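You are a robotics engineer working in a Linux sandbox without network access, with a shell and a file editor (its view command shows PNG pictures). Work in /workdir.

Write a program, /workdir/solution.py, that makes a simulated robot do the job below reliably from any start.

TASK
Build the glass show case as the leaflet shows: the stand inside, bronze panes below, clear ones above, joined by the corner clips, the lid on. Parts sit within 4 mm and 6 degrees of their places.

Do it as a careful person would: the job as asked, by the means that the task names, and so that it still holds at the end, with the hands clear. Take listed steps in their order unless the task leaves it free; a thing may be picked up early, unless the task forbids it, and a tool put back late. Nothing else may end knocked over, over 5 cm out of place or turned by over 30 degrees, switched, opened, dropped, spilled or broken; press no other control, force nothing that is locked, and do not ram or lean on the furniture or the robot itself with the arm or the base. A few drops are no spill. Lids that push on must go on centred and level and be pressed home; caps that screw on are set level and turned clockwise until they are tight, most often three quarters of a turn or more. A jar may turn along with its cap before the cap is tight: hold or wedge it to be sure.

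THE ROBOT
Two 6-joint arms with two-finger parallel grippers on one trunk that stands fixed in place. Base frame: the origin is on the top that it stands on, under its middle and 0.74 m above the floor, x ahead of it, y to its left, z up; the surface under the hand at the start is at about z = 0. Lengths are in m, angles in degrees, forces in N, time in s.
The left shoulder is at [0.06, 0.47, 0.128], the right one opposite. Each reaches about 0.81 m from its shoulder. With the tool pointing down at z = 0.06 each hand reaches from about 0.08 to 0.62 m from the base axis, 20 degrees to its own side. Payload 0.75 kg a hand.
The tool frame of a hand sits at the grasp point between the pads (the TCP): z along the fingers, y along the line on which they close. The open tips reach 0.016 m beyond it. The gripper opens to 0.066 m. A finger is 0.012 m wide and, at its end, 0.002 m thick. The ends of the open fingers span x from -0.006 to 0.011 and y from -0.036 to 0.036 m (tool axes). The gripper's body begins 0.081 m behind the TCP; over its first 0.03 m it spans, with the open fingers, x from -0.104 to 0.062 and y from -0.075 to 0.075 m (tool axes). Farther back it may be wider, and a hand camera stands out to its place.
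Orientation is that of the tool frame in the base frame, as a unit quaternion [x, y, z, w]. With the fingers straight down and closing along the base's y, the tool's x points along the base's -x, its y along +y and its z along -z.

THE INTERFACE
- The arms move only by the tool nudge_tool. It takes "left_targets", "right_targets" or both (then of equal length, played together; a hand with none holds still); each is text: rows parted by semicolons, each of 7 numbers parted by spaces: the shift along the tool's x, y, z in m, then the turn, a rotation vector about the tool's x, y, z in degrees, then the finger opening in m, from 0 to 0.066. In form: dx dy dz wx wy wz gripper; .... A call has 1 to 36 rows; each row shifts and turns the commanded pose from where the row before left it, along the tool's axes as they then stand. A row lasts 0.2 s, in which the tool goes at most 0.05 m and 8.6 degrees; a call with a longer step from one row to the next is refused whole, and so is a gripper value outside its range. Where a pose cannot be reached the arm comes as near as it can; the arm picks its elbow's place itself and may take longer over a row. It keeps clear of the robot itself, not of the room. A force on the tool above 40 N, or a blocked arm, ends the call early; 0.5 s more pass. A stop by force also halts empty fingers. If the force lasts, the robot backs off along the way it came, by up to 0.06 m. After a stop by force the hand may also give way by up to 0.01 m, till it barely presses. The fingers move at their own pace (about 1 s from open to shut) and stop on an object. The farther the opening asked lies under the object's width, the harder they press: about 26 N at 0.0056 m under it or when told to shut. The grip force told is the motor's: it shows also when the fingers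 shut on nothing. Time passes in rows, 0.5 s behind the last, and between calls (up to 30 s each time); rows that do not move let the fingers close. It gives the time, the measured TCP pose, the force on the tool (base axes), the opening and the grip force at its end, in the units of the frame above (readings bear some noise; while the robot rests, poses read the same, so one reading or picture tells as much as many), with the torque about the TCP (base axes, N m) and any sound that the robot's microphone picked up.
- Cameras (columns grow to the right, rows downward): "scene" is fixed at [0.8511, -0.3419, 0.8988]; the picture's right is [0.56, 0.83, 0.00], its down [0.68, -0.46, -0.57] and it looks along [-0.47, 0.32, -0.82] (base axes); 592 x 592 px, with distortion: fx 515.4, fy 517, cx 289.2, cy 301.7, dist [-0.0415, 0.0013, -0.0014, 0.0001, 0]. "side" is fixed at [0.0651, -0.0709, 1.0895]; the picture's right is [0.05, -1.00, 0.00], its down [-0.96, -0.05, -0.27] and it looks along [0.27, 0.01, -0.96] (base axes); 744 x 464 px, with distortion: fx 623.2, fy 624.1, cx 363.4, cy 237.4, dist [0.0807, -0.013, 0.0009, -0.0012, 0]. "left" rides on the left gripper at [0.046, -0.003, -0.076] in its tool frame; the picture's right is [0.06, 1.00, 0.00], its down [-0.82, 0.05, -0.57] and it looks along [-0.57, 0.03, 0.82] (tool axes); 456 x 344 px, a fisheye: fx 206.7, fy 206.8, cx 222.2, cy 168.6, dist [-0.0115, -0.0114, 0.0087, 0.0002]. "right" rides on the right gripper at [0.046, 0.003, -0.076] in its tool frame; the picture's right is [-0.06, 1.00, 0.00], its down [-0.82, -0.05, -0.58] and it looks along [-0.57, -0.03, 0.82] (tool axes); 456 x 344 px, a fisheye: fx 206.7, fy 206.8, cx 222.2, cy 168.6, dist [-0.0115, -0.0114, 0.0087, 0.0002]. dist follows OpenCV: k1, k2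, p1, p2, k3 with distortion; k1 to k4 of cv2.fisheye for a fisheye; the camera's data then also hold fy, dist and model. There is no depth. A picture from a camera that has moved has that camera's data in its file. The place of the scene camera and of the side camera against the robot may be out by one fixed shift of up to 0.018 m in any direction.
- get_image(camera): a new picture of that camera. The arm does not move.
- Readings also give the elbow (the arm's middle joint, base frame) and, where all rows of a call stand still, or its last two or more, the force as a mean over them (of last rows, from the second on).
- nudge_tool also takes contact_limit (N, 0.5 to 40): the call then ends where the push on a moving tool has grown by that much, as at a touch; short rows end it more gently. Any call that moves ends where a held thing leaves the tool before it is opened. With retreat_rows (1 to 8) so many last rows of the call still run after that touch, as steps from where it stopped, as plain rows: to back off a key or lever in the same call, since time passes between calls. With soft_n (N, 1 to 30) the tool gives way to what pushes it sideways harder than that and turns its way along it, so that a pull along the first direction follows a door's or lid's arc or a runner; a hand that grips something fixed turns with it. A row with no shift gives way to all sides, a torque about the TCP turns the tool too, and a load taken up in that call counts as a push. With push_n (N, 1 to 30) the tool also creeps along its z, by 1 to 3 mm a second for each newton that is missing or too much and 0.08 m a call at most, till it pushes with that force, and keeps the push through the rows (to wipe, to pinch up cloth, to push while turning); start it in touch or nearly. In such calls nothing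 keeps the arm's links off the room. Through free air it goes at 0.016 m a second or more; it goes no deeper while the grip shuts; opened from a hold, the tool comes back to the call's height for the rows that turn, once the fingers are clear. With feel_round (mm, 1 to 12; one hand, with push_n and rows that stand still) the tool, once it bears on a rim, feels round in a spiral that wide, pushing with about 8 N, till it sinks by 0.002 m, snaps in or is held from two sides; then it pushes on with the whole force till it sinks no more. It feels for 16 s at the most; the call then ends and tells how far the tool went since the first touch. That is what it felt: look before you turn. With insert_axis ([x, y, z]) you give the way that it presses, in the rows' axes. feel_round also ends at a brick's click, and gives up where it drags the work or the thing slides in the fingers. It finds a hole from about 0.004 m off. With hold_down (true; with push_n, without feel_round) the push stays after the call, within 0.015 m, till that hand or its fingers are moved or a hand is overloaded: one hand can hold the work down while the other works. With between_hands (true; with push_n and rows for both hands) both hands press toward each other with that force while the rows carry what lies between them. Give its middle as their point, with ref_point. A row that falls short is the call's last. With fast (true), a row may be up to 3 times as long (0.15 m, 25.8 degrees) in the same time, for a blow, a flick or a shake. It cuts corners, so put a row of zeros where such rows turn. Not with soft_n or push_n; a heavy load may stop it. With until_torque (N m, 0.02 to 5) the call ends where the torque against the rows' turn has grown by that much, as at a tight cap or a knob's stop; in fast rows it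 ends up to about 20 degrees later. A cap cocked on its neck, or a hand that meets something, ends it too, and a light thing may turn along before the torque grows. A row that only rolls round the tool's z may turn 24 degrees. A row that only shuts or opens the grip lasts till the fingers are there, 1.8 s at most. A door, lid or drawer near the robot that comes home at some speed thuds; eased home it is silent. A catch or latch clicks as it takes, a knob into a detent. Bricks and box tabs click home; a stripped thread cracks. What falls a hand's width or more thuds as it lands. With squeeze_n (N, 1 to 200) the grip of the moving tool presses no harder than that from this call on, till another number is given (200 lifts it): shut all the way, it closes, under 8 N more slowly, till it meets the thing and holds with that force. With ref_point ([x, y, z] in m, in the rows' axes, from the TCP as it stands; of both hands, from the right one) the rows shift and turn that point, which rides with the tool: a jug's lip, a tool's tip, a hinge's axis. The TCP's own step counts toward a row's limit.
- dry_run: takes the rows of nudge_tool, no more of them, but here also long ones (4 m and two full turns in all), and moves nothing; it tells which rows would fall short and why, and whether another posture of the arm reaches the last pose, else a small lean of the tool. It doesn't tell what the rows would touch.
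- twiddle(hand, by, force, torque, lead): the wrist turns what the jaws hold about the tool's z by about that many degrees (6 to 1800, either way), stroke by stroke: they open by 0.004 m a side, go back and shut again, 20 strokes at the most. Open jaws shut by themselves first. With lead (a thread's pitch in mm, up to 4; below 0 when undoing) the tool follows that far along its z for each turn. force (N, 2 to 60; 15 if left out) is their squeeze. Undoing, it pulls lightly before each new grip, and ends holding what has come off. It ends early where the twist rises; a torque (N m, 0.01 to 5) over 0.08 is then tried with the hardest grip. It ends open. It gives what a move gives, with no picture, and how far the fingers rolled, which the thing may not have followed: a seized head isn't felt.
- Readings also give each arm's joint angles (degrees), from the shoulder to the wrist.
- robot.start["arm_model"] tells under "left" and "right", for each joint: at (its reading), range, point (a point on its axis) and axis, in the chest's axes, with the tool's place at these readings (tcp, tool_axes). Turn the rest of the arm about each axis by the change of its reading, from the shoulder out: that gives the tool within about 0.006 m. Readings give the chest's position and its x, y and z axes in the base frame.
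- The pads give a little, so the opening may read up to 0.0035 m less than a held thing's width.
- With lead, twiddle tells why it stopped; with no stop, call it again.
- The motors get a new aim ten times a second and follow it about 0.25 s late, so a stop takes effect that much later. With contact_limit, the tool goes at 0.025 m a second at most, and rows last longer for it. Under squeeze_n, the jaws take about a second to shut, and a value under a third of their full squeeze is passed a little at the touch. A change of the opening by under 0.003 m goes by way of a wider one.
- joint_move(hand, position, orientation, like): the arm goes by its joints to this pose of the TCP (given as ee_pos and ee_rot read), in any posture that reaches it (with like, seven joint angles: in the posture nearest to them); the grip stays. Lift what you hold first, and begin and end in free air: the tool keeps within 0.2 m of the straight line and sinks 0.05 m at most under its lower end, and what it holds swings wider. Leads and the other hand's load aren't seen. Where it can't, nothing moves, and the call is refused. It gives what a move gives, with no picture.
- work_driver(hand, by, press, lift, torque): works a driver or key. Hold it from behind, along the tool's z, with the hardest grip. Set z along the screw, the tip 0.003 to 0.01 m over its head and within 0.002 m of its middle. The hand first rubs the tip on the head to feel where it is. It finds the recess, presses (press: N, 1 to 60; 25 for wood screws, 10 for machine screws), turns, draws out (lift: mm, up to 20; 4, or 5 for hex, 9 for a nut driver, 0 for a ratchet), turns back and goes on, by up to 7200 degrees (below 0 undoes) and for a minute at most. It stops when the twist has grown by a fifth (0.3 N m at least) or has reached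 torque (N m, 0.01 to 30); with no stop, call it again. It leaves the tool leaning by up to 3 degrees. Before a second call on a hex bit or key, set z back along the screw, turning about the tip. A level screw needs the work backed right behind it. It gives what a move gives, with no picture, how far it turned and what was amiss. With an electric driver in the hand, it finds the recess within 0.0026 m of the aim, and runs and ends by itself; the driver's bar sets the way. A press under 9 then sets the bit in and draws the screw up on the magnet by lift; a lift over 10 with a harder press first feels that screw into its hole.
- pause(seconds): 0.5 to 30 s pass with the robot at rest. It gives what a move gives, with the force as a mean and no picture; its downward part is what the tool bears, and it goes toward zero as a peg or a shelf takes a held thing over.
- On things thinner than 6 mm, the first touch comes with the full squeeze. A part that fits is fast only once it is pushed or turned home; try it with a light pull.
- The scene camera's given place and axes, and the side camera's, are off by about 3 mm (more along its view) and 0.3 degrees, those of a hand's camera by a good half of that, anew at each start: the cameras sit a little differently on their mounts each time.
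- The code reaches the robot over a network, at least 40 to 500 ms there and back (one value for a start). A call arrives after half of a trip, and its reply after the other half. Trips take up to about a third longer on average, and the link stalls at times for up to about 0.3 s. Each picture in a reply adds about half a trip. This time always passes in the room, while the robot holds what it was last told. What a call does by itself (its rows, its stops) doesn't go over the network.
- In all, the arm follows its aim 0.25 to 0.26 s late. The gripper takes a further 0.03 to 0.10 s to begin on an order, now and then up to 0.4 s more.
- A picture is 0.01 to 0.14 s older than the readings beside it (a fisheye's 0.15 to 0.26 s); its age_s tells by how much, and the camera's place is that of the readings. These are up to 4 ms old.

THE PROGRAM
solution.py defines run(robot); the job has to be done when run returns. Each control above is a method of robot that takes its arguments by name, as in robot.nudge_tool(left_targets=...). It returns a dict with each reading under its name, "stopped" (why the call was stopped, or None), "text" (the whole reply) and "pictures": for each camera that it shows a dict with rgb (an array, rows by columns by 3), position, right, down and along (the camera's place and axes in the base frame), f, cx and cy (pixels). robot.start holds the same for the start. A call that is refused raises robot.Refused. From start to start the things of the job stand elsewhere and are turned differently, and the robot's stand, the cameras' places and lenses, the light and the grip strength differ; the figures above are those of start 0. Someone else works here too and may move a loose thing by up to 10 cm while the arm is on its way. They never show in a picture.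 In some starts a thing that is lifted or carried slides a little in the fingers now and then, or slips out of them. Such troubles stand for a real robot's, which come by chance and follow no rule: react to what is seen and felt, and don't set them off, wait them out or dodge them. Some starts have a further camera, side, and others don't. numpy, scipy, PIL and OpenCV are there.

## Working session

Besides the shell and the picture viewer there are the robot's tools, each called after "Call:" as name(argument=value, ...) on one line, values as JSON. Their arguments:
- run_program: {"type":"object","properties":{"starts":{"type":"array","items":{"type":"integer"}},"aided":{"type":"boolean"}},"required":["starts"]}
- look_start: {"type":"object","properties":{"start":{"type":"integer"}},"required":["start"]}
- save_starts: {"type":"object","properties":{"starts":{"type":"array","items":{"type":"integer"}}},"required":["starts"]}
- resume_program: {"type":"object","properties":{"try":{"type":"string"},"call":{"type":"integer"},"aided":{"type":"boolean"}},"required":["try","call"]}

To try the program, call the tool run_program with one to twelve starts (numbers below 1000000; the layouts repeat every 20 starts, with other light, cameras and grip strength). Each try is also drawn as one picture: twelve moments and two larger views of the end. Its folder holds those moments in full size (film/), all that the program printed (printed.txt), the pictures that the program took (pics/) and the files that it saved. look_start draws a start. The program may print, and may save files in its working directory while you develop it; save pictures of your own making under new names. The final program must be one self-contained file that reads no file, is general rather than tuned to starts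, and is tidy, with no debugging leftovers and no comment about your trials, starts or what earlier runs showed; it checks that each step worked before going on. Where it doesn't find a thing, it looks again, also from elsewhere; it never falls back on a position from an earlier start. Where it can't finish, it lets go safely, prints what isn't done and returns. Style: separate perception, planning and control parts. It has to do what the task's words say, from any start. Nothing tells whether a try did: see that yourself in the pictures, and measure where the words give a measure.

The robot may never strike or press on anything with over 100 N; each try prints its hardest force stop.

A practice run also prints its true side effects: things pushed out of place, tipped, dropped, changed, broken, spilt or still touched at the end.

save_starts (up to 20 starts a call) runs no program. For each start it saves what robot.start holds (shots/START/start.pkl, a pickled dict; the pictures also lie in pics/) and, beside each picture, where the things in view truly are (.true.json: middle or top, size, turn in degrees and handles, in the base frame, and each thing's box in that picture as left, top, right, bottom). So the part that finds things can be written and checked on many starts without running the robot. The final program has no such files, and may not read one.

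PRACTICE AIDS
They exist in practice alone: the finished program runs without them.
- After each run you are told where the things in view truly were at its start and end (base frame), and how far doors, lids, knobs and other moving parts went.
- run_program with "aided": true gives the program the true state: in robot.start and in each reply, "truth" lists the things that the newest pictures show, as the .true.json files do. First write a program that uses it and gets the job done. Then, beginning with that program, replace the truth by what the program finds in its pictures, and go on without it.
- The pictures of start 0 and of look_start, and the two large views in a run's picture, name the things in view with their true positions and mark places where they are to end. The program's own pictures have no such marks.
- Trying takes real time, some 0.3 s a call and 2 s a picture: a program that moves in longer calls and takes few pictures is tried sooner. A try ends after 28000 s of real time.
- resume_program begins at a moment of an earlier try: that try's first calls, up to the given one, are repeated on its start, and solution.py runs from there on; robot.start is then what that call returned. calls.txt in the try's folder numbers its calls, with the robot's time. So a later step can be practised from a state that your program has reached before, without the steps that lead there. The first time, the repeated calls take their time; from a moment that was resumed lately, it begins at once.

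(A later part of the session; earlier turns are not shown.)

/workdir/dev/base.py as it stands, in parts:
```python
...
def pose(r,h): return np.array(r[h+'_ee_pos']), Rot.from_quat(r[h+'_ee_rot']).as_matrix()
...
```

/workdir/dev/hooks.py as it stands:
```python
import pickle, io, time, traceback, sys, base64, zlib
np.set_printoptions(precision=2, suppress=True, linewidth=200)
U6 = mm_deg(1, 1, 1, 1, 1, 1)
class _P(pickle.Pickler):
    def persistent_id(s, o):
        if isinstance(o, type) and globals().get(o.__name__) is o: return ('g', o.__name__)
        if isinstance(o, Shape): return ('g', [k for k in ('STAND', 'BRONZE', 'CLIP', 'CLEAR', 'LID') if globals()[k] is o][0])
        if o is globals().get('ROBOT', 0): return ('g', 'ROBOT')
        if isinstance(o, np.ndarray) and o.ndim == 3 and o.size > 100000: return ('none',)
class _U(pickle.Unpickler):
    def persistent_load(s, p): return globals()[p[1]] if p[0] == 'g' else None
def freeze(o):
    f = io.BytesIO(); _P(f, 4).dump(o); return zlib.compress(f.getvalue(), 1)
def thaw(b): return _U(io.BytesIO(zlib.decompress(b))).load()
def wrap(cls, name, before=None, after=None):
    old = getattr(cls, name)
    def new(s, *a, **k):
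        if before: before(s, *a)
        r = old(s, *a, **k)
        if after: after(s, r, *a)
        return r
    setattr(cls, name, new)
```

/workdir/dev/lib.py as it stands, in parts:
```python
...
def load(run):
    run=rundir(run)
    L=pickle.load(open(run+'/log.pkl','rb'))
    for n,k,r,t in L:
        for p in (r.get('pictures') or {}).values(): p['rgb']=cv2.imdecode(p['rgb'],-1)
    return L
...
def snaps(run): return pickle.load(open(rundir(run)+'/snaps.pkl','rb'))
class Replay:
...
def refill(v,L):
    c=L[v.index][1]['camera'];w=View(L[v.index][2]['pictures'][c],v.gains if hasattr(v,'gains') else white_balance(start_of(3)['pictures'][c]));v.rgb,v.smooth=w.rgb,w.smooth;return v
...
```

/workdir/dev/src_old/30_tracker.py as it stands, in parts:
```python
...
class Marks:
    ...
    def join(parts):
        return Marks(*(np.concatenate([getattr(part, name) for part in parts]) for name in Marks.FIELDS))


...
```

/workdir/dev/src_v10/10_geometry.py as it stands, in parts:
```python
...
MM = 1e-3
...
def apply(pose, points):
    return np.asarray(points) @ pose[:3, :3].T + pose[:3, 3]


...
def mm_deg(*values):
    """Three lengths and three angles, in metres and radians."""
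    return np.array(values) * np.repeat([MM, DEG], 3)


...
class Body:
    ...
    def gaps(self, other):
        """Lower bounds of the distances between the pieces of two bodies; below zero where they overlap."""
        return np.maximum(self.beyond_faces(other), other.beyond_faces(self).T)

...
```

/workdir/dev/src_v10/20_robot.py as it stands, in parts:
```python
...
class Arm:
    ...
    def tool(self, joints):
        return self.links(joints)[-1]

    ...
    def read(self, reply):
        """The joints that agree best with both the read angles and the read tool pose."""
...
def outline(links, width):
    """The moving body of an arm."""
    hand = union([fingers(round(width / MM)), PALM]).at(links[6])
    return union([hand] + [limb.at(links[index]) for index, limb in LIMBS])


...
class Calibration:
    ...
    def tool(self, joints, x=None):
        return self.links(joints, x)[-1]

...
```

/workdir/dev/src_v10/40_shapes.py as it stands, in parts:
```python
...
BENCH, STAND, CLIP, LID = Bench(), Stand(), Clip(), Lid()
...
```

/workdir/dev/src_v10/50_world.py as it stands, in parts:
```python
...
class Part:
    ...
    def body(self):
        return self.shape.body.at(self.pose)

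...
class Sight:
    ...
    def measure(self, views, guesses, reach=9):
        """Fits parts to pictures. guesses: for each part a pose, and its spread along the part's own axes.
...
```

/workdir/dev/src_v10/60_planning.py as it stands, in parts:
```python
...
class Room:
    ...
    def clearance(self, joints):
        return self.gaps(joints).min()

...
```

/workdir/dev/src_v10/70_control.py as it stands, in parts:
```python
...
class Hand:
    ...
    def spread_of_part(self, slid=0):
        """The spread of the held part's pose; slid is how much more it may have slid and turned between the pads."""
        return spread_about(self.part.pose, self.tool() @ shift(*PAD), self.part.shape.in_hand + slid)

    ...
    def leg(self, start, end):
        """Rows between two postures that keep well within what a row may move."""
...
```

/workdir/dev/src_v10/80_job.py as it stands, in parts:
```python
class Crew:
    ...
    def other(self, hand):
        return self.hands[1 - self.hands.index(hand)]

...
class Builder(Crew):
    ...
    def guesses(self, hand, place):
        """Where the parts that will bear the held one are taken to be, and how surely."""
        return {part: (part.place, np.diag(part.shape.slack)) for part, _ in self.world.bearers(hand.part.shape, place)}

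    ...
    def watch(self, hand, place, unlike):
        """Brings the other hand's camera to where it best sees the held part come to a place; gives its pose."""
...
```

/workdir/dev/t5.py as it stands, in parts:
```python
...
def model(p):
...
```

```bash
cd /workdir; grep -n "TROUBLE" runs/025_start352/trace.txt | cut -c1-150; n=$(grep "blocked" runs/025_start352/trace.txt | head -1 | awk '{print $1}'); grep -v "judged\|meas " runs/025_start352/trace.txt | awk -v n=$n '$1>=n-12 && $1<=n+14' | cut -c1-170;  n=$(grep "slid in" runs/025_start352/trace.txt | head -1 | awk '{print $1}'); grep -v "judged" runs/025_start352/trace.txt | awk -v n=$n '$1>=n-22 && $1<=n+14' | cut -c1-170
```

```text
692:407 TROUBLE the left arm: stopped in row 31 (left hand): the arm was blocked; the commanded pose is now the measured one
720:414 TROUBLE the clear pane has slid in the fingers
725:416 TROUBLE there is no free way for the right arm
395 CHECKED clear pane -0.7 -0.7 -3.5 -0.2 -0.1 0.0
395 FETCH clear pane right from 5.0 -175.0 15.0 rest - lean 30 t 2093
396    moved r 20 off -0.5 -2.0 2.5 0.1 -0.1 -0.3 
398    moved r 7 off -1.3 -1.0 0.1 -0.1 0.1 -0.0 
400    moved r 4 off -0.9 -1.3 -1.0 -0.2 0.1 0.0 
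401   slide 0.0
402    moved r 2 off -0.5 -0.8 -0.5 -0.2 -0.0 0.1 
403   slide 0.0
403 DELIVER right to 61.0 -0.0 139.0 final cost 0.5 lean 30
403 insert
404    moved r 30 off 3.1 -2.3 2.3 0.3 0.2 -1.0 
407 TROUBLE the left arm: stopped in row 31 (left hand): the arm was blocked; the commanded pose is now the measured one
407 recover
408    moved l 12 off 0.2 2.4 -3.4 0.3 -0.0 -0.2 contact
408 DELIVER right to -61.0 0.0 139.0 final cost 0.3 lean 30
408 insert
409    moved l 16 off -2.2 0.3 -2.8 -0.0 0.4 -0.1 
410    moved r 5 off 0.1 1.9 -4.2 -0.5 0.3 0.1 
412    moved l 52 off -0.4 1.8 -4.6 1.0 -0.1 -0.1 
412   watcher at -134.7 55.8 81.2
414    hold -0.8 0.1 1.0 0.1 -26.5 0.1
414   survey keys 42.1 0.1 40.7 | 34.1 0.1 81.7 rot 0.1 -22.1 0.0 seat -1.0 0.1 -0.3 0.0 -0.0 -0.0 w 4.4
414 TROUBLE the clear pane has slid in the fingers
414 recover
414 DELIVER right to -61.0 0.0 139.0 final cost 0.6 lean 4
414 insert
416    moved l 52 off -0.2 0.1 -2.9 -0.0 0.3 -0.2 
416 TROUBLE there is no free way for the right arm
416 recover
416 DELIVER right to 89.0 -175.0 15.0 regrip cost 0.1 lean 4
416 insert
417    moved r 22 off -0.3 -0.4 -4.1 -0.5 0.7 -0.0 
418    moved l 20 off -1.0 1.1 2.0 -0.2 0.2 0.1 
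418   watcher at 78.0 182.7 171.7
420    hold -0.1 0.0 0.4 -0.1 -26.0 0.1
420   survey keys -6.3 2.3 46.4 | -6.7 2.4 36.8 rot 1.1 5.1 0.0 seat 0.0 0.0 0.0 0.0 0.0 0.0 w 4.4
421    moved r 5 off -1.3 -1.1 1.0 -0.0 0.1 -0.1 
393    moved r 5 off -1.2 -0.8 0.8 0.0 -0.2 -0.1 
395    meas clear pane sup 0.66 n 115 d -0.8 -0.8 -0.2 -0.2 0.2 0.1
395    meas clear pane sup 0.61 n 133 d -0.7 0.2 -1.8 0.4 -0.1 0.0
395 CHECKED clear pane -0.7 -0.7 -3.5 -0.2 -0.1 0.0
395 FETCH clear pane right from 5.0 -175.0 15.0 rest - lean 30 t 2093
396    moved r 20 off -0.5 -2.0 2.5 0.1 -0.1 -0.3 
397    meas clear pane sup 0.89 n 60 d 0.3 -0.3 0.0 -0.2 0.0 -0.1
398    moved r 7 off -1.3 -1.0 0.1 -0.1 0.1 -0.0 
400    moved r 4 off -0.9 -1.3 -1.0 -0.2 0.1 0.0 
401   slide 0.0
402    moved r 2 off -0.5 -0.8 -0.5 -0.2 -0.0 0.1 
403   slide 0.0
403 DELIVER right to 61.0 -0.0 139.0 final cost 0.5 lean 30
403 insert
404    moved r 30 off 3.1 -2.3 2.3 0.3 0.2 -1.0 
407 TROUBLE the left arm: stopped in row 31 (left hand): the arm was blocked; the commanded pose is now the measured one
407 recover
408    moved l 12 off 0.2 2.4 -3.4 0.3 -0.0 -0.2 contact
408 DELIVER right to -61.0 0.0 139.0 final cost 0.3 lean 30
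408 insert
409    moved l 16 off -2.2 0.3 -2.8 -0.0 0.4 -0.1 
410    moved r 5 off 0.1 1.9 -4.2 -0.5 0.3 0.1 
412    moved l 52 off -0.4 1.8 -4.6 1.0 -0.1 -0.1 
412   watcher at -134.7 55.8 81.2
414    meas clear pane sup 0.39 n 135 d -2.5 0.7 -1.7 0.2 2.4 -0.2
414    meas clip sup 0.58 n 109 d -1.1 -0.1 -0.4 0.1 0.2 -0.2
414    meas clip sup 0.56 n 177 d -0.3 -1.0 -0.2 -0.2 -0.1 -0.6
414    meas clear pane sup 0.39 n 134 d -5.7 0.5 1.6 0.3 3.0 -0.1
414    meas clear pane sup 0.72 n 148 d -16.7 -0.0 -4.5 0.0 9.7 -0.1
414    meas clear pane sup 0.72 n 149 d 13.1 -0.0 2.2 0.0 -8.2 -0.1
414    meas clear pane sup 0.39 n 134 d -2.5 0.5 -2.1 0.3 2.8 -0.1
414    meas clear pane sup 0.37 n 132 d 15.8 0.1 7.6 0.2 -6.1 -0.1
414    meas clear pane sup 0.36 n 146 d -6.2 0.3 -2.2 0.1 9.4 0.1
414    meas clear pane sup 0.72 n 146 d -7.3 0.0 10.7 0.0 9.6 -0.1
414    meas clear pane sup 0.71 n 149 d 17.4 -0.0 19.6 0.0 -8.3 -0.1
414    meas clear pane sup 0.43 n 129 d 0.5 0.4 11.0 0.2 -3.6 -0.2
414    meas clear pane sup 0.28 n 129 d -19.0 0.3 -5.7 0.1 8.7 -0.0
414    meas clear pane sup 0.31 n 133 d -2.4 0.2 3.8 0.1 -0.1 -0.0
414    meas clear pane sup 0.72 n 149 d 0.1 0.2 0.0 -0.0 0.0 -0.0
414    meas clip sup 0.58 n 109 d -1.1 -0.1 -0.4 0.1 0.2 -0.2
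414    meas clip sup 0.56 n 177 d -0.3 -1.0 -0.2 -0.2 -0.1 -0.6
414    hold -0.8 0.1 1.0 0.1 -26.5 0.1
414   survey keys 42.1 0.1 40.7 | 34.1 0.1 81.7 rot 0.1 -22.1 0.0 seat -1.0 0.1 -0.3 0.0 -0.0 -0.0 w 4.4
414 TROUBLE the clear pane has slid in the fingers
414 recover
414 DELIVER right to -61.0 0.0 139.0 final cost 0.6 lean 4
414 insert
416    moved l 52 off -0.2 0.1 -2.9 -0.0 0.3 -0.2 
416 TROUBLE there is no free way for the right arm
416 recover
416 DELIVER right to 89.0 -175.0 15.0 regrip cost 0.1 lean 4
416 insert
417    moved r 22 off -0.3 -0.4 -4.1 -0.5 0.7 -0.0 
418    moved l 20 off -1.0 1.1 2.0 -0.2 0.2 0.1 
418   watcher at 78.0 182.7 171.7
420    meas clear pane sup 0.79 n 114 d -1.1 0.2 -0.0 0.1 0.4 -0.1
420    meas clear pane sup 0.79 n 114 d -1.4 0.2 3.9 0.1 0.4 -0.1
420    hold -0.1 0.0 0.4 -0.1 -26.0 0.1
420   survey keys -6.3 2.3 46.4 | -6.7 2.4 36.8 rot 1.1 5.1 0.0 seat 0.0 0.0 0.0 0.0 0.0 0.0 w 4.4
421    moved r 5 off -1.3 -1.1 1.0 -0.0 0.1 -0.1 
422    lined -0.2 0.5 -0.2 | -0.0 0.5 0.2 rot 0.2 -0.4 -0.0
424    meas clear pane sup 0.71 n 120 d -0.4 0.4 -0.1 0.2 0.3 -0.2
424    meas clear pane sup 0.71 n 120 d -0.6 0.4 3.9 0.2 0.2 -0.2
424    hold 0.2 -0.0 0.0 -0.2 -25.8 0.2
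424   survey keys -3.0 -1.1 29.8 | -3.2 -1.3 22.6 rot -0.2 3.8 -0.1 seat 0.0 0.0 0.0 0.0 0.0 0.0 w 4.4
426    lined 0.3 -0.7 -0.1 | 0.3 -0.7 -0.1 rot -0.0 -0.7 0.1
427    stroked, above aim by -1.4 at 88.8 -177.6 26.9
428    moved r 6 off -0.1 -0.0 0.7 -0.0 -0.2 -0.2 contact
```

```bash
cd /workdir; cat > /tmp/b.py <<'EOF'
exec(open('dev/lib.py').read())
run='25:352';L=load(run)
for i in range(403,410):
    r=L[i][2];print(i,L[i][0],list(L[i][1]),r['clock'],np.array(r['left_joint angles']).round(0),np.array(r['right_joint angles']).round(1),r['left_force'],r['right_force'],r['stopped'])
print(L[407][2]['text'][:1500])
tag,i,b=[s for s in snaps(run) if s[0]=='insert' and s[1]==403][0]
ROBOT=Replay(L,i);B,h,place=thaw(b)
for x in B.hands: x.read(L[404][2])
w=B.other(h);print('start',np.degrees(w.joints).round(0))
class Stop(Exception):pass
def fol(wp):
    global WP;WP=wp;raise Stop
w.follow=fol
try: B.watch(h,place,[])
except Stop: pass
for q in WP: print(np.degrees(q).round(0),(w.model.tool(q)[:3,3]/MM).round())
path=[w.joints]
for q in WP: path+=w.leg(path[-1],q);print(len(path))
room=B.room(w);o=h.outline();pane=h.part.body()
for k,q in enumerate(path):
    if k%3==0: print(k,np.degrees(q).round(0),(w.model.tool(q)[:3,3]/MM).round(),'clear %.0f arm %.0f pane %.0f'%(room.clearance(q)/MM,w.outline(q).gaps(o).min()/MM,w.outline(q).gaps(pane).min()/MM))
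for i in (405,406,407):
    q=w.arm.read(L[i][2]);print(i,np.degrees(q).round(0),'clear %.0f arm %.0f pane %.0f'%(room.clearance(q)/MM,w.outline(q).gaps(o).min()/MM,w.outline(q).gaps(pane).min()/MM))
EOF
python3 /tmp/b.py; sed -n 1,103p src/20_robot.py
```

```text
# ======================================================================================
# The robot: kinematics, outline and calibration
# ======================================================================================

SIDES = ("left", "right")
WIDE_OPEN = 0.066
PAD = np.array([2.7, 0, 11]) * MM


class Arm:
    """One arm's kinematics in the base frame, as its motors read them."""

    AXES = (EZ, EY, EY, EZ, EY, EZ)
    LEVERS = np.array([(0, 0, 0), (0, 0, 0), (0.05955, 0, 0.3), (0, 0, 0.3), (0, 0, 0), (0, 0, 0)])
    HAND = 0.1998
    LOW = np.radians([-175, -104, 13, -175, -105, -175])
    HIGH = np.radians([175, 70, 178, 175, 126, 175])
    MASSES = ((1, 0.8, (0.042, 0, 0.21)), (2, 0.75, (0, 0, 0.165)), (5, 0.9, (-0.008, 0, 0.09)))

    def __init__(self, side, start):
        self.side = side
        self.shoulder = np.round(start["chest position"], 3) + start["arm_model"][side]["point"][1]
        self.signs = np.array([-1, 1, 1, -1, 1, -1]) if side == "left" else np.ones(6)

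    def links(self, joints):
        """The frames behind the six joints, and the tool's."""
        poses = [frame(None, self.shoulder)]
        for axis, angle, lever in zip(self.AXES, joints, self.LEVERS):
            poses.append(poses[-1] @ frame(rot(axis, angle), lever))
        return np.array(poses[1:] + [poses[-1] @ shift(0, 0, self.HAND)])

    def tool(self, joints):
        return self.links(joints)[-1]

    def axes(self, links):
        return np.einsum("nij,nj->ni", links[:6, :3, :3], self.AXES)

    def jacobian(self, joints):
        links = self.links(joints)
        axes = self.axes(links)
        return np.r_[np.cross(axes, links[6, :3, 3] - links[:6, :3, 3]).T, axes.T]

    def weight(self, joints):
        """The torque of the arm's own weight on each joint."""
        links = self.links(joints)
        axes, torque = self.axes(links), np.zeros(6)
        for link, mass, centre in self.MASSES:
            lever = (apply(links[link], centre) - links[:6, :3, 3]) * (np.arange(6) <= link)[:, None]
            torque += 9.81 * mass * (axes[:, 1] * lever[:, 0] - axes[:, 0] * lever[:, 1])
        return torque

    def solve(self, pose):
        """The joints (elbow up, wrist bent forward) for a tool pose, or None if it is out of reach."""
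        wrist = pose[:3, 3] - pose[:3, 2] * self.HAND - self.shoulder
        upper, fore = np.linalg.norm(self.LEVERS[2:4], axis=1)
        kink = np.arctan2(self.LEVERS[2, 0], self.LEVERS[2, 2])
        cosine = (wrist @ wrist - upper ** 2 - fore ** 2) / (2 * upper * fore)
        if abs(cosine) >= 1:
            return None
        bend = np.arccos(cosine)
        waist = np.arctan2(wrist[1], wrist[0])
        lean = np.arctan2(np.hypot(*wrist[:2]), wrist[2]) - np.arctan2(fore * np.sin(bend), upper + fore * cosine)
        rest = (rot(EZ, waist) @ rot(EY, lean + bend)).T @ pose[:3, :3]
        joints = np.array([waist, lean - kink, bend + kink, np.arctan2(rest[1, 2], rest[0, 2]),
                           np.arccos(np.clip(rest[2, 2], -1, 1)), np.arctan2(rest[2, 1], -rest[2, 0])])
        return joints if (joints > self.LOW).all() and (joints < self.HIGH).all() else None

    def read(self, reply):
        """The joints that agree best with both the read angles and the read tool pose."""
        joints = np.radians(np.delete(reply[self.side + "_joint angles"], 2)) * self.signs
        pose = frame(Rotation.from_quat(reply[self.side + "_ee_rot"]).as_matrix(), reply[self.side + "_ee_pos"])
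        trust = 1 / np.repeat([0.08 * MM, 0.06 * DEG], 3)
        rows = np.r_[self.jacobian(joints) * trust[:, None], np.eye(6) / (0.04 * DEG)]
        misses = np.r_[offset(self.tool(joints), pose) * trust, np.zeros(6)]
        return joints + np.linalg.lstsq(rows, misses, rcond=None)[0]


FINGER = union([
    hull([(x, y, 16.5) for x in (-2, 8) for y in (0, 2.3)] + [(x, y, -47) for x in (-24.5, 21) for y in (5, 29)]),
    hull([(x, y, z) for x, z in ((24, -43), (31, -47), (31, -57), (24, -81), (-30, -81), (-25, -47)) for y in (3, 31)])])
RAIL = box((-36, 30), (-75, 75), (-135, -79))
FRONT = union([RAIL, box((-106, -30), (-30, 30), (-150, -77)), box((30, 64), (-20, 20), (-110, -62))])
PALM = union([FRONT, box((-40, 40), (-40, 40), (-225, -135))])
TRUNK = cylinder(40, 0, 900, 8)
TURRET = cylinder(85, -128, 35, 8)
FEET = union([cylinder(68, 0, 70)] + [piece.at(shift(0, side * 0.47, 0)) for side in (1, -1) for piece in (
    cylinder(122, 0, 20).at(shift(0.03, 0, 0)), box((-170, 130), (-75, 75), (0, 165)))])
LIMBS = ((1, box((-35, 75), (-45, 45), (0, 330))), (2, box((-30, 30), (-42, 42), (0, 205))),
         (3, box((-24, 24), (-40, 40), (-95, 0))))


@functools.lru_cache(maxsize=None)
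def fingers(width_mm):
    """Each finger's blade and root, in the tool frame."""
    return union([FINGER.at(np.diag([1.0, side, 1, 1]) @ shift(0, width_mm * MM / 2, 0)) for side in (1, -1)])


def outline(links, width):
    """The moving body of an arm."""
    hand = union([fingers(round(width / MM)), PALM]).at(links[6])
    return union([hand] + [limb.at(links[index]) for index, limb in LIMBS])

Traceback (most recent call last):
  File "/tmp/b.py", line 4, in <module>
    r=L[i][2];print(i,L[i][0],list(L[i][1]),r['clock'],np.array(r['left_joint angles']).round(0),np.array(r['right_joint angles']).round(1),r['left_force'],r['right_force'],r['stopped'])
                                            ~^^^^^^^^^
KeyError: 'clock'
```

```bash
cd /workdir; sed -i "s/for i in range(403,410)/for i in range(404,410)/" /tmp/b.py; python3 /tmp/b.py
```

```text
404 nudge_tool ['right_targets'] 957.1 [40. 24.  0. 92. 78. 63. 74.] [ 49.4  27.1   0.   42.2  16.8  89.2 -35.8] [1.5, 3.6, -4.2] [-6.5, -10.5, 0.0] None
405 nudge_tool ['left_targets'] 978.1 [ 63.   3.   0.  97. -35.  58.  73.] [ 51.5  28.3   0.   42.1  16.6  90.9 -42.9] [3.8, 6.2, -0.8] [-2.0, -4.3, -0.3] stopped in row 31 (left hand): the arm was blocked; the commanded pose is now the measured one
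406 joint_move ['hand', 'position', 'like', 'orientation'] 979.1 [ 62.   3.   0.  98. -35.  58.  73.] [ 51.6  28.3   0.   42.2  16.8  90.9 -42.9] [5.5, 1.3, 1.3] [0.1, -1.7, 2.9] None
407 joint_move ['hand', 'position', 'like', 'orientation'] 980.1 [ 62.   3.   0.  98. -35.  58.  73.] [ 51.7  28.3   0.   42.1  16.9  91.6 -43.9] [4.6, 1.6, 1.0] [-8.0, -9.6, -5.0] None
408 nudge_tool ['left_targets'] 983.7 [ 62.   2.   0.  91. -33.  65.  68.] [ 51.7  28.3   0.   42.2  16.9  90.7 -43.3] [0.3, 0.4, -2.3] [2.4, 2.4, 1.1] None
409 nudge_tool ['left_targets'] 988.9 [  5. -35.   0. 126.   0.  80.  -0.] [ 51.6  28.3   0.   42.3  16.9  90.7 -43.3] [2.8, -1.2, 2.7] [1.0, 0.1, -0.1] None
clock: 980.1
left_ee_pos: [0.3538, 0.1185, 0.2147]
left_ee_rot: [0.021, 0.942, -0.054, 0.329]
left_force: [4.6, 1.6, 1.0]
left_torque: [0.0, 0.1, -0.01]
left_width: 0.065
left_finger_force: 0.0
left_joint angles: [62.5, 2.9, 0.0, 97.6, -35.4, 58.4, 73.1]
left_elbow: [0.0964, 0.4015, 0.4273]
right_ee_pos: [0.3462, -0.0128, 0.2832]
right_ee_rot: [0.742, -0.636, -0.155, -0.145]
right_force: [-8.0, -9.6, -5.0]
right_torque: [-0.07, 0.07, 0.49]
right_width: 0.0108
right_finger_force: 32.6
right_joint angles: [51.7, 28.3, 0.0, 42.1, 16.9, 91.6, -43.9]
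right_elbow: [0.1818, -0.3168, 0.3619]
chest position: [0.0001, 0.0001, 0.128]
chest axes: [[1.0, 0.0, 0.0], [0.0, 1.0, 0.0], [0.0, 0.0, 1.0]]
stops so far: 1
start [-40.  24.  92. -78.  63. -74.]
[-35.   7. 103. -78.  60. -85.] [ 33.  68. 243.]
[-66.  -2.  99.  15.  61. -65.] [-25. 105. 210.]
[-78.   6.  96.  46.  55. -77.] [-25.  36. 221.]
5
25
31
0 [-40.  24.  92. -78.  63. -74.] [ 30.   8. 174.] clear -18 arm 43 pane -14
3 [-36.  10. 101. -78.  60. -84.] [ 34.  58. 234.] clear -5 arm 66 pane -5
6 [-37.   6. 103. -70.  60. -84.] [ 12.  66. 230.] clear -4 arm 68 pane -4
9 [-42.   5. 102. -57.  60. -81.] [-15.  70. 210.] clear 6 arm 57 pane 10
12 [-47.   4. 101. -42.  60. -78.] [-34.  79. 191.] clear 9 arm 74 pane 13
15 [-52.   2. 101. -26.  60. -74.] [-43.  91. 180.] clear 18 arm 86 pane 22
18 [-57.   1. 100. -10.  60. -71.] [-40. 101. 181.] clear 23 arm 81 pane 49
21 [-62.  -1.  99.   3.  61. -68.] [-33. 105. 193.] clear 31 arm 70 pane 40
24 [-66.  -2.  99.  15.  61. -65.] [-25. 105. 210.] clear 41 arm 50 pane 45
27 [-72.   2.  98.  30.  58. -71.] [-19.  75. 212.] clear 36 arm 40 pane 60
30 [-78.   6.  96.  46.  55. -77.] [-25.  36. 221.] clear 26 arm 30 pane 62
405 [-63.   3.  97.  35.  58. -73.] clear 5 arm 54 pane 5
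406 [-63.   3.  97.  35.  58. -73.] clear 7 arm 54 pane 7
407 [-63.   3.  98.  35.  58. -73.] clear 8 arm 55 pane 8
```

```bash
cd /workdir; grep -v "judged\|meas " runs/025_start460/trace.txt | awk '$1>=20 && $1<=140' | grep -v "lined\|hold\|moved" | cut -c1-190; python3 dev/meas.py 25:460 | awk '$1>=20 && $1<=140' | uniq -w3 | cut -c1-100
```

```text
22 EXPLORED lid 58.8 -406.7 15.6 | stand 208.5 351.3 14.1 | clip -4.7 299.3 31.1 | clip 93.7 314.9 31.0 | clip 47.7 379.5 31.2 | clip 110.2 388.6 31.0
22 recover
22 FETCH stand left from 208.5 351.3 14.1 rest 1 lean 0 t 255
24   unlocated left
28   unlocated left
28 DELIVER left to 97.1 470.4 14.9 regrip cost 0.7 lean 1
30   unlocated left
35 let_go
37 FETCH stand left from 96.7 469.8 14.9 rest 1 lean 53 t 353
44   unlocated left
44 DELIVER left to 0.0 0.0 27.0 final cost 0.6 lean 30
44 insert
46   watcher at 137.7 -143.8 168.5
48   survey keys -1.0 1.6 45.7 | -1.1 1.4 47.8 | -0.8 1.2 48.7 | -0.8 1.4 46.6 rot 2.9 7.2 0.7 seat 0.0 0.0 0.0 0.0 0.0 0.0 w 42.4
52   survey keys -1.5 -1.6 22.6 | -1.7 -1.8 23.8 | -1.4 -2.0 25.1 | -1.3 -1.8 23.9 rot -0.4 6.2 0.9 seat 0.0 0.0 0.0 0.0 0.0 0.0 w 42.4
55    stroked, above aim by 0.6 at -0.7 0.1 42.2
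56   FAILED
59   survey keys -3.0 -0.3 24.8 | -3.2 -0.5 23.8 | -3.0 -0.6 25.1 | -2.9 -0.4 26.1 rot -5.4 0.8 0.7 seat 0.0 0.0 0.0 0.0 0.0 0.0 w 42.4
64   survey keys -0.6 -2.0 26.3 | -0.8 -2.3 24.8 | -0.6 -2.5 26.0 | -0.4 -2.1 27.5 rot -6.4 -0.8 1.1 seat 0.0 0.0 0.0 0.0 0.0 0.0 w 42.7
66    stroked, above aim by -0.6 at -0.2 -0.0 41.0
67   FAILED
69   watcher at -4.8 -199.0 169.7
71   survey keys 3.4 -2.0 27.3 | 3.3 -2.2 25.8 | 3.6 -2.3 23.8 | 3.7 -2.2 25.2 rot 1.5 -8.4 0.9 seat 0.0 0.0 0.0 0.0 0.0 0.0 w 42.7
77   survey keys 1.1 -1.3 26.4 | 0.9 -1.5 25.5 | 1.3 -1.8 24.0 | 1.5 -1.5 24.9 rot 1.4 -5.6 1.2 seat 0.0 0.0 0.0 0.0 0.0 0.0 w 42.7
79    stroked, above aim by 0.1 at 0.9 1.1 41.7
80   FAILED
83   survey keys -0.3 1.2 23.6 | -0.4 0.9 25.2 | -0.3 0.8 24.7 | -0.2 1.0 23.1 rot 5.0 2.6 0.6 seat 0.0 0.0 0.0 0.0 0.0 0.0 w 42.7
85    stroked, above aim by 0.5 at -0.7 0.6 42.1
86   FAILED
88   watcher at 69.2 -62.7 249.1
90   survey keys -2.0 -0.8 25.5 | -2.1 -0.9 25.6 | -1.9 -0.9 27.9 | -1.8 -0.8 27.8 rot -5.3 5.9 0.5 seat 0.0 0.0 0.0 0.0 0.0 0.0 w 42.7
92    stroked, above aim by 1.7 at -1.0 -1.3 43.3
93   FAILED
96   survey keys -1.6 -1.0 25.3 | -1.6 -1.1 24.0 | -1.6 -1.1 24.1 | -1.6 -1.1 25.5 rot -3.8 -2.9 0.2 seat 0.0 0.0 0.0 0.0 0.0 0.0 w 42.7
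98    stroked, above aim by -0.1 at 0.6 -0.1 41.5
99   FAILED
100 TROUBLE the stand would not go in
100 recover
101 DELIVER left to -200.0 140.0 0.0 regrip cost 0.2 lean 33
109 let_go
111 FETCH stand left from -199.6 139.8 0.0 rest 0 lean 0 t 890
117 DELIVER left to 0.0 0.0 27.0 final cost 0.3 lean 0
117 insert
121   watcher at -81.4 -90.5 175.3
123   survey keys -1.8 -3.3 45.4 | -1.7 -3.3 46.6 | -1.6 -3.3 48.5 | -1.6 -3.3 47.3 rot -1.7 7.5 0.1 seat 0.0 0.0 0.0 0.0 0.0 0.0 w 42.5
127   survey keys -0.3 -0.8 22.6 | -0.3 -0.8 23.7 | -0.2 -0.9 24.8 | -0.3 -0.8 23.7 rot -0.0 5.4 0.1 seat 0.0 0.0 0.0 0.0 0.0 0.0 w 42.5
130    stroked, above aim by 1.1 at 0.1 -1.0 42.7
134   survey keys -0.6 -0.0 -1.2 | -0.6 -0.0 -0.9 | -0.6 -0.0 -0.6 | -0.6 -0.0 -1.0 rot 0.2 1.4 0.1 seat 0.0 0.0 0.0 0.0 0.0 0.0 w 42.5
134   ENTERED
134 true_up
134 let_go
138 CHECKED stand -0.1 0.0 -1.0 -0.4 0.2 -0.0
138 FETCH bronze pane left from 5.0 175.0 15.0 rest - lean 30 t 1017
22 lid 0.70/487 err [-0.3 -0.7  0.1] tilt 0.2/0
24 stand 0.65/127 err [ 0.7  1.4 -0.4] tilt 82.5/83
28 stand 0.62/174 err [ 0.8  1.6 -0.8] tilt 80.7/83
30 stand 0.65/173 err [-0.9  1.5  0.1] tilt 82.8/85
40 stand 0.65/80 err [-1.   1.3  0.1] tilt 82.8/83
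44 stand 0.89/92 err [-0.  -0.2  0.8] tilt 82.9/82
48 stand 0.77/178 err [-1.7  1.6 -1.1] tilt 7.7/5
52 stand 0.81/174 err [-1.5  2.1 -1.4] tilt 6.2/6
59 stand 0.76/172 err [-1.2  1.  -2.2] tilt 5.5/9
64 stand 0.74/180 err [-1.5  1.2 -2.1] tilt 6.5/11
71 stand 0.77/171 err [ 0.4  1.6 -1.9] tilt 8.6/8
77 stand 0.77/175 err [ 0.6  2.1 -2. ] tilt 5.8/6
83 stand 0.75/174 err [-0.3  2.4 -2. ] tilt 5.7/4
90 stand 0.82/163 err [-1.1  0.6 -1.6] tilt 7.9/9
96 stand 0.78/170 err [-1.5  0.3 -2.4] tilt 4.8/8
104 stand 0.90/96 err [ 0.5  0.2 -2.7] tilt 2.3/3
113 stand 0.78/93 err [-1.5 -0.8 -0.9] tilt 0.3/0
117 stand 0.69/110 err [ 0.6 -2.4 -3. ] tilt 2.6/1
123 stand 0.65/225 err [ 0.5  1.4 -1.4] tilt 7.7/8
127 stand 0.68/233 err [ 0.9  1.7 -1.4] tilt 5.4/6
134 stand 0.79/187 err [ 0.3  1.  -0.9] tilt 1.4/1
138 stand 0.80/205 err [-0.2  0.2 -1.1] tilt 0.9/0
140 bronze pane 0.33/63 err [ 0.1 -0.  -0.5] tilt 0.1/0
```

```bash
cd /workdir; grep "hold" runs/025_start460/trace.txt | awk '$1>=20 && $1<=140'; python3 dev/meas.py 25:460 64 77 2>&1 | tail -4; python3 - <<'EOF'
import pickle
L=pickle.load(open('/workdir/runs/025_start460/log.pkl','rb'))
print([t for t in L[64][2]['truth'] if 'stand' in t['name']])
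EOF
```

```text
28    hold 0.1 0.1 -1.1 -0.4 -2.3 1.1
30    hold 0.2 0.2 -1.2 -0.6 -2.3 1.2
44    hold -0.2 0.0 0.2 -0.1 -0.2 0.1
48    hold -0.1 -0.2 0.1 3.2 -1.2 0.9
52    hold -0.4 -0.1 0.1 3.3 -1.2 0.0
59    hold -0.0 0.1 -0.0 4.2 -2.8 -0.5
64    hold -0.1 -0.1 -0.1 4.8 -3.0 -1.3
71    hold -0.0 0.3 0.2 5.0 -0.2 -2.4
77    hold -0.1 0.2 0.4 5.5 -0.0 -3.1
83    hold -0.2 -0.2 0.5 5.7 0.3 -4.0
90    hold -0.5 -0.2 0.4 4.6 -1.1 -5.1
96    hold -0.3 0.1 0.1 4.9 -2.9 -5.4
104    hold -0.1 0.3 0.8 3.6 -1.2 -6.2
117    hold -0.1 0.2 1.6 0.3 -2.7 -0.2
123    hold 0.2 0.2 0.9 0.9 -0.4 -0.2
127    hold 0.2 0.3 1.3 1.0 -0.8 -0.3
134    hold 0.5 0.1 0.8 0.2 0.5 -0.3
64 stand 0.74/180 err [-1.5  1.2 -2.1] tilt 6.5/11
64 stand 0.74/180 err [-1.5  1.3 -2.1] tilt 6.4/11
77 stand 0.77/175 err [ 0.6  2.1 -2. ] tilt 5.8/6
77 stand 0.76/176 err [ 0.6  2.1 -2. ] tilt 5.8/6
[{'name': 'display stand', 'centre': [0.305, 0.0, 0.089], 'size': [0.044, 0.044, 0.068], 'yaw': 57.0, 'tilt': 11, 'foot_top_z': [0.05, 0.128]}]
```

View /workdir/v/a.png

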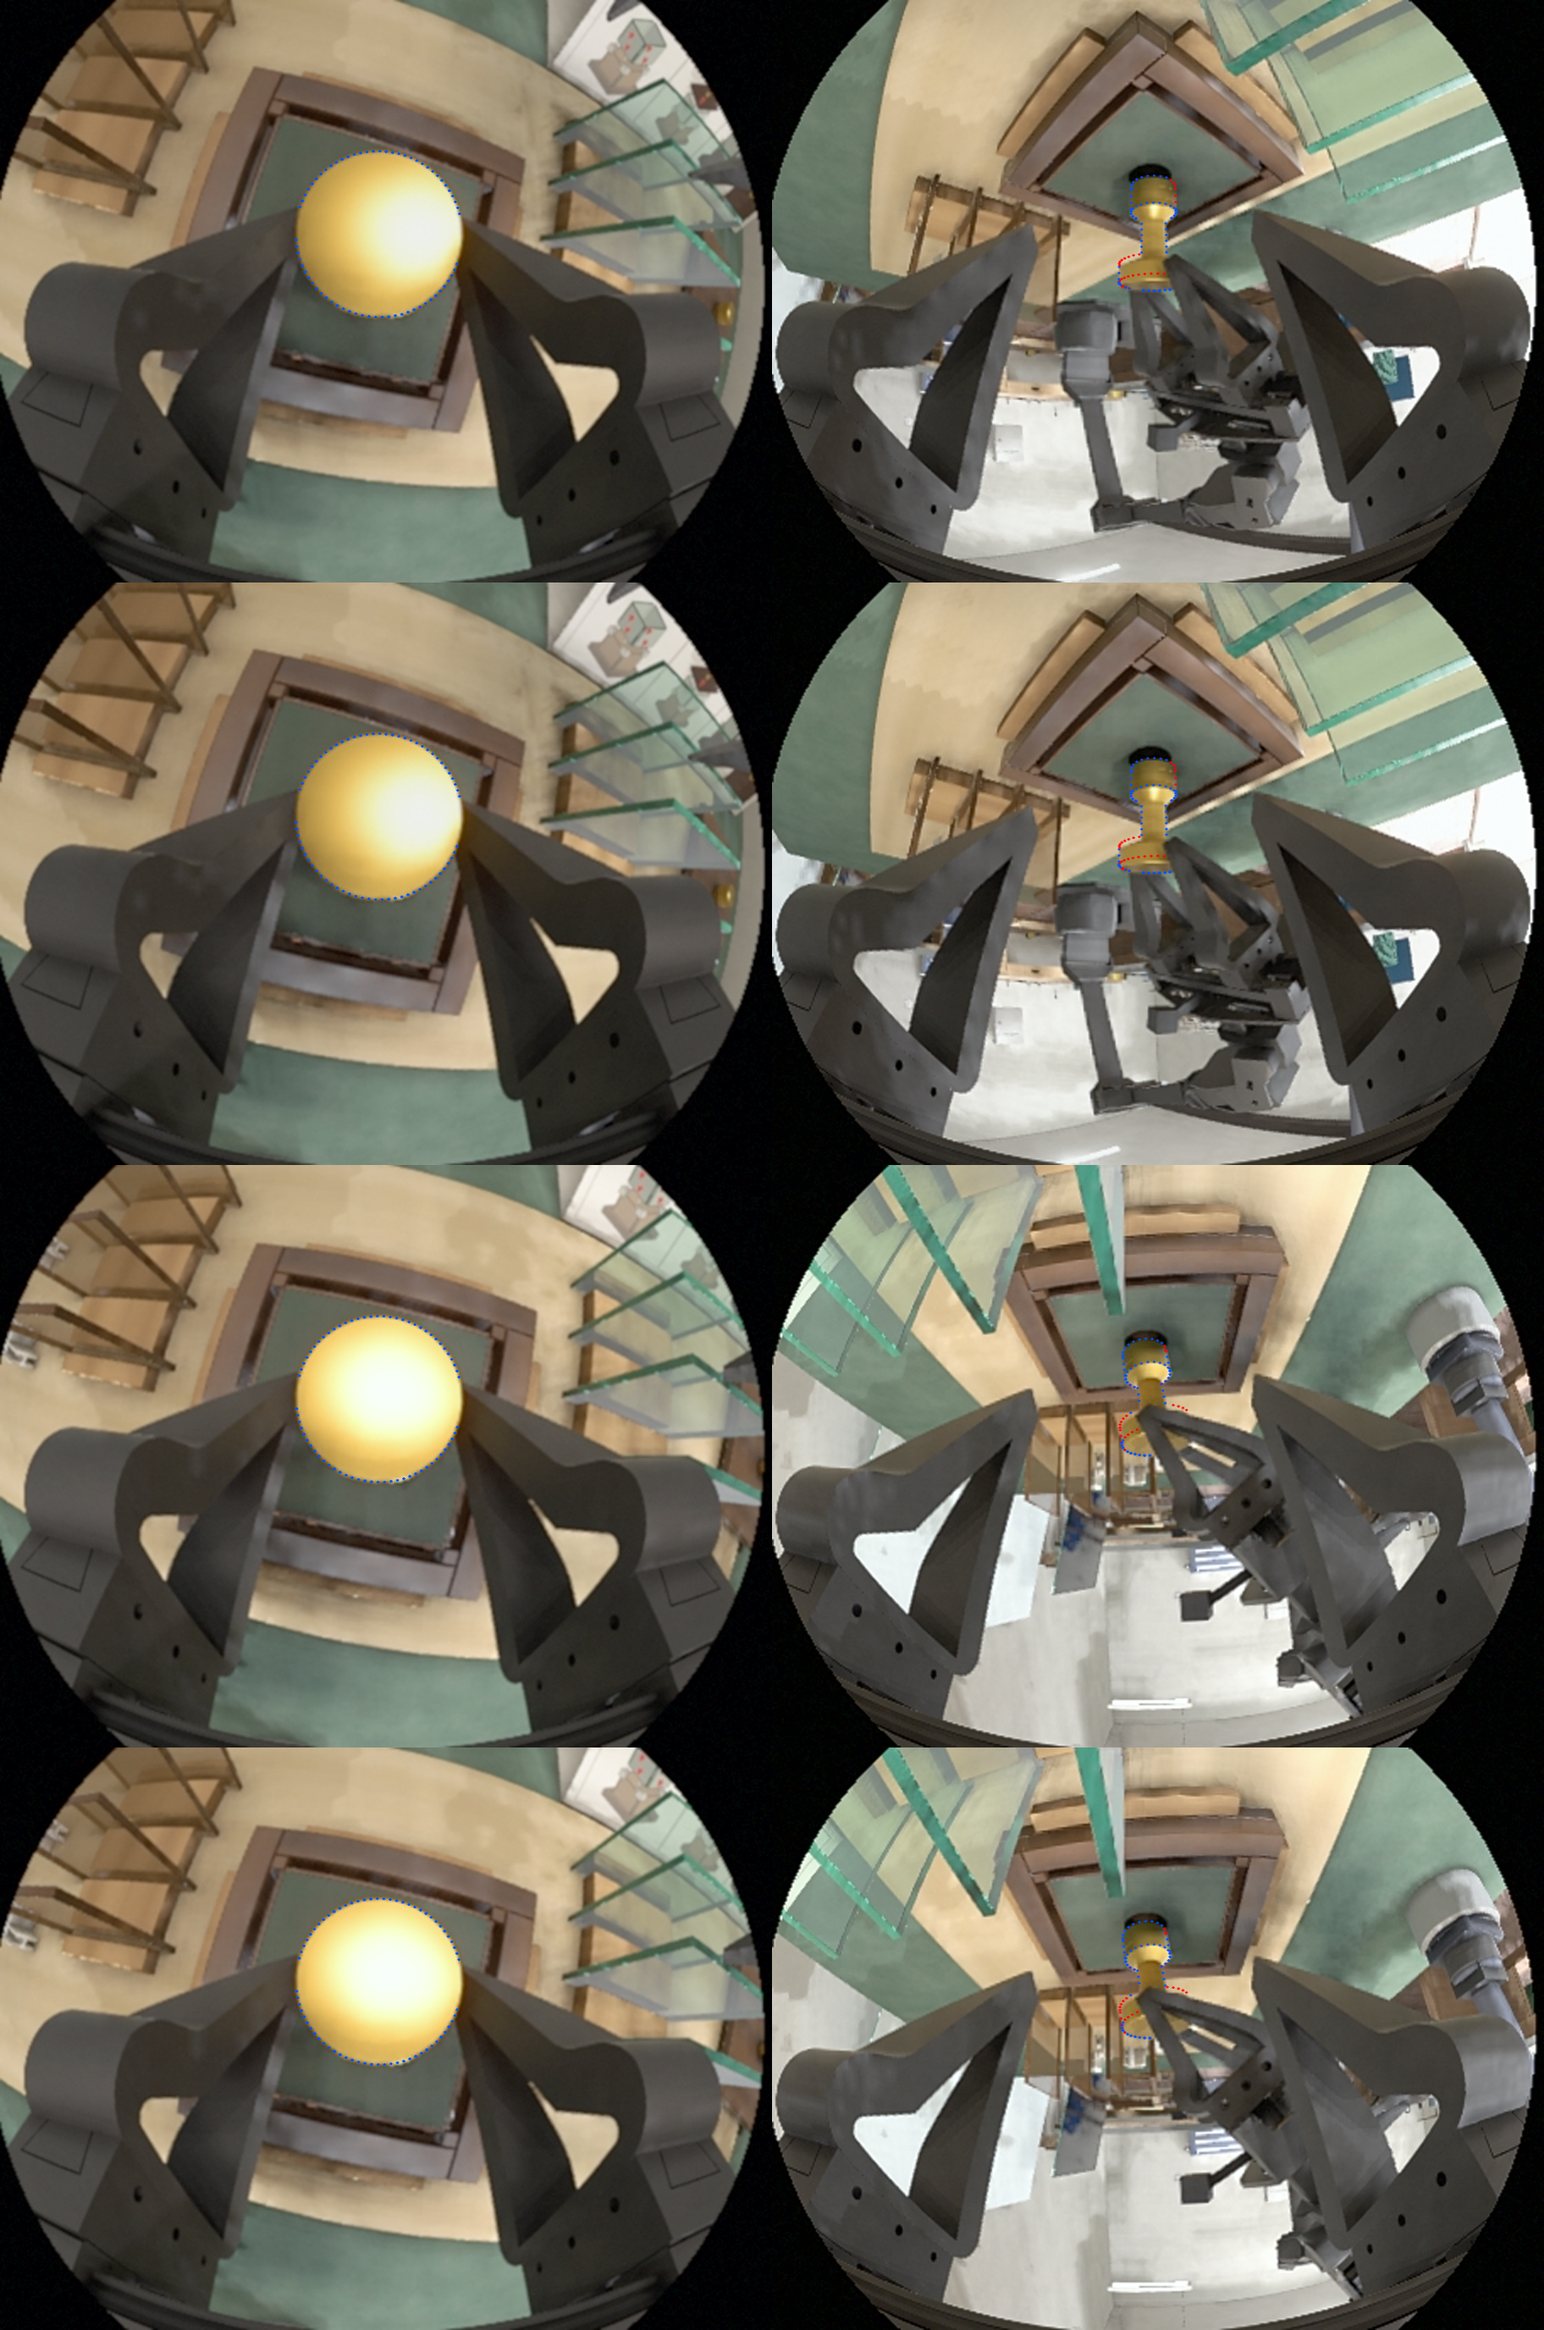

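```bash
cd /workdir; cat > dev/standprior.py <<'EOF'
exec(open('dev/lib.py').read())
P=[(2,.6,2,1.5,3,1),(2,.6,2,3,3,2),(2,.6,2,5,4,4),(2,1,2,8,6,6)]
res=[]
for d in sorted(sum([glob.glob('runs/'+g) for g in sys.argv[1:]],[])):
    S_=[s for s in snaps(d) if s[0]=='measure' and s[1]<200];L=None;last=None
    for tag,i,b in S_:
        if i==last: continue
        ROBOT=Replay([(0,0,0)],0);S,views,guesses,*rest=thaw(b);p=next(iter(guesses))
        if p.shape is not STAND or p.holder is None or len(views)<2: continue
        last=i
        if L is None: L=load(d);pl=np.array([t for l in L for t in (l[2].get('truth') or []) if t['name']=='case plinth'][0]['centre'])*(1,1,0)
        for v in views: refill(v,L)
        T=[t for v in views for t in (L[v.index][2].get('truth') or []) if t['name']=='display stand']
        if not T: continue
        row=[]
        for pr in P:
            STAND.in_hand=mm_deg(*pr);f=S.measure(views,{p:(guesses[p][0],p.holder.spread_of_part())},16)[p]
            e=(apply(f.pose,(0,0,.034))+pl-T[0]['centre'])/MM
            row.append([*e,np.degrees(np.arccos(abs(f.pose[2,2])))-T[0]['tilt'],f.support])
        res.append((d[5:],i,np.array(row)))
A=np.array([r[2] for r in res]);print(len(A))
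for k,pr in enumerate(P): print(pr,'rms',np.sqrt((A[:,k,:4]**2).mean(0)).round(2),'p95 xy %.1f tilt %.1f'%(np.percentile(np.hypot(A[:,k,0],A[:,k,1]),95),np.percentile(abs(A[:,k,3]),95)),'sup %.3f'%A[:,k,4].mean())
for d,i,a in res:
    if np.hypot(a[:,0],a[:,1]).max()>2.2 or abs(a[:,3]).max()>2.5: print(d,i,' | '.join('%.1f %.1f t%.1f'%(r[0],r[1],r[3]) for r in a))
EOF
timeout 570 python3 dev/standprior.py "025_*" "020_*" 2>&1 | tail -50
```

```text
120
(2, 0.6, 2, 1.5, 3, 1) rms [0.8  0.96 1.26 1.38] p95 xy 2.4 tilt 3.2 sup 0.687
(2, 0.6, 2, 3, 3, 2) rms [0.87 1.14 1.29 1.73] p95 xy 2.9 tilt 4.0 sup 0.690
(2, 0.6, 2, 5, 4, 4) rms [0.9  1.19 1.3  1.84] p95 xy 3.0 tilt 4.2 sup 0.690
(2, 1, 2, 8, 6, 6) rms [0.9  1.21 1.3  1.87] p95 xy 3.1 tilt 4.3 sup 0.690
020_start340 47 -2.1 2.3 t1.4 | -2.5 2.7 t2.5 | -2.6 2.8 t3.0 | -2.7 2.9 t3.0
020_start340 51 -2.0 2.0 t1.2 | -2.1 2.2 t1.5 | -2.2 2.3 t1.6 | -2.2 2.4 t1.7
020_start340 56 -1.4 1.5 t-5.2 | -1.8 2.0 t-6.3 | -1.9 2.2 t-6.7 | -1.9 2.2 t-6.6
020_start346 38 0.3 0.2 t-3.0 | 0.3 0.1 t-3.0 | 0.3 0.1 t-3.0 | 0.3 0.1 t-3.0
020_start346 45 -0.2 -0.2 t-2.8 | -0.2 -0.2 t-2.8 | -0.1 -0.3 t-2.9 | -0.1 -0.4 t-2.7
025_start340 49 -2.3 1.6 t3.2 | -2.5 1.8 t3.7 | -2.5 1.9 t3.8 | -2.6 1.9 t3.8
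025_start340 55 -1.2 1.3 t0.8 | -1.4 1.7 t0.9 | -1.4 1.8 t1.0 | -1.4 1.8 t1.0
025_start340 60 -1.0 1.0 t-4.0 | -1.2 1.5 t-5.0 | -1.3 1.6 t-5.4 | -1.3 1.6 t-5.4
025_start340 68 -0.3 2.3 t-0.2 | -0.2 2.9 t0.5 | -0.2 3.0 t0.6 | -0.2 3.1 t0.8
025_start340 72 -0.4 2.2 t0.3 | -0.3 2.8 t1.2 | -0.4 2.9 t1.3 | -0.4 3.0 t1.3
025_start340 78 -0.6 2.3 t1.5 | -0.6 2.8 t2.4 | -0.6 3.0 t2.6 | -0.6 3.0 t2.7
025_start340 91 -1.4 1.2 t-3.5 | -1.5 1.5 t-4.0 | -1.6 1.6 t-4.2 | -1.6 1.6 t-4.2
025_start362 133 -1.1 0.6 t2.8 | -1.7 1.6 t4.9 | -1.9 1.8 t5.3 | -1.9 1.9 t5.4
025_start362 138 -1.2 0.3 t2.1 | -1.5 1.2 t2.7 | -1.7 1.5 t3.0 | -1.7 1.6 t3.1
025_start362 146 -1.1 0.3 t-2.2 | -1.9 1.5 t-5.1 | -2.0 1.8 t-5.7 | -2.0 1.8 t-5.8
025_start362 158 0.4 -0.2 t0.8 | -0.1 1.6 t2.9 | -0.1 1.8 t3.3 | -0.1 1.9 t3.5
025_start460 48 -1.7 1.6 t2.7 | -2.0 2.0 t3.3 | -2.1 2.1 t3.6 | -2.1 2.2 t3.7
025_start460 52 -1.5 2.1 t0.2 | -1.7 2.6 t0.4 | -1.8 2.6 t0.5 | -1.8 2.7 t0.6
025_start460 59 -1.2 1.0 t-3.5 | -1.5 1.5 t-4.7 | -1.6 1.7 t-5.1 | -1.6 1.7 t-5.2
025_start460 64 -1.5 1.2 t-4.5 | -1.8 1.9 t-6.0 | -1.9 2.0 t-6.4 | -1.9 2.1 t-6.6
025_start460 71 0.4 1.6 t0.6 | 0.4 2.1 t1.0 | 0.4 2.3 t1.3 | 0.4 2.4 t1.4
025_start460 77 0.6 2.1 t-0.2 | 0.6 2.7 t0.6 | 0.6 2.9 t0.8 | 0.6 2.9 t0.9
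025_start460 83 -0.3 2.4 t1.7 | -0.2 3.0 t2.6 | -0.2 3.2 t2.9 | -0.2 3.2 t3.0
025_start460 96 -1.5 0.3 t-3.2 | -1.6 0.5 t-3.8 | -1.6 0.5 t-3.8 | -1.6 0.5 t-3.9
025_start466 32 1.7 -0.5 t3.0 | 1.7 -0.5 t3.0 | 1.8 -0.5 t3.0 | 1.9 -0.5 t3.0
```

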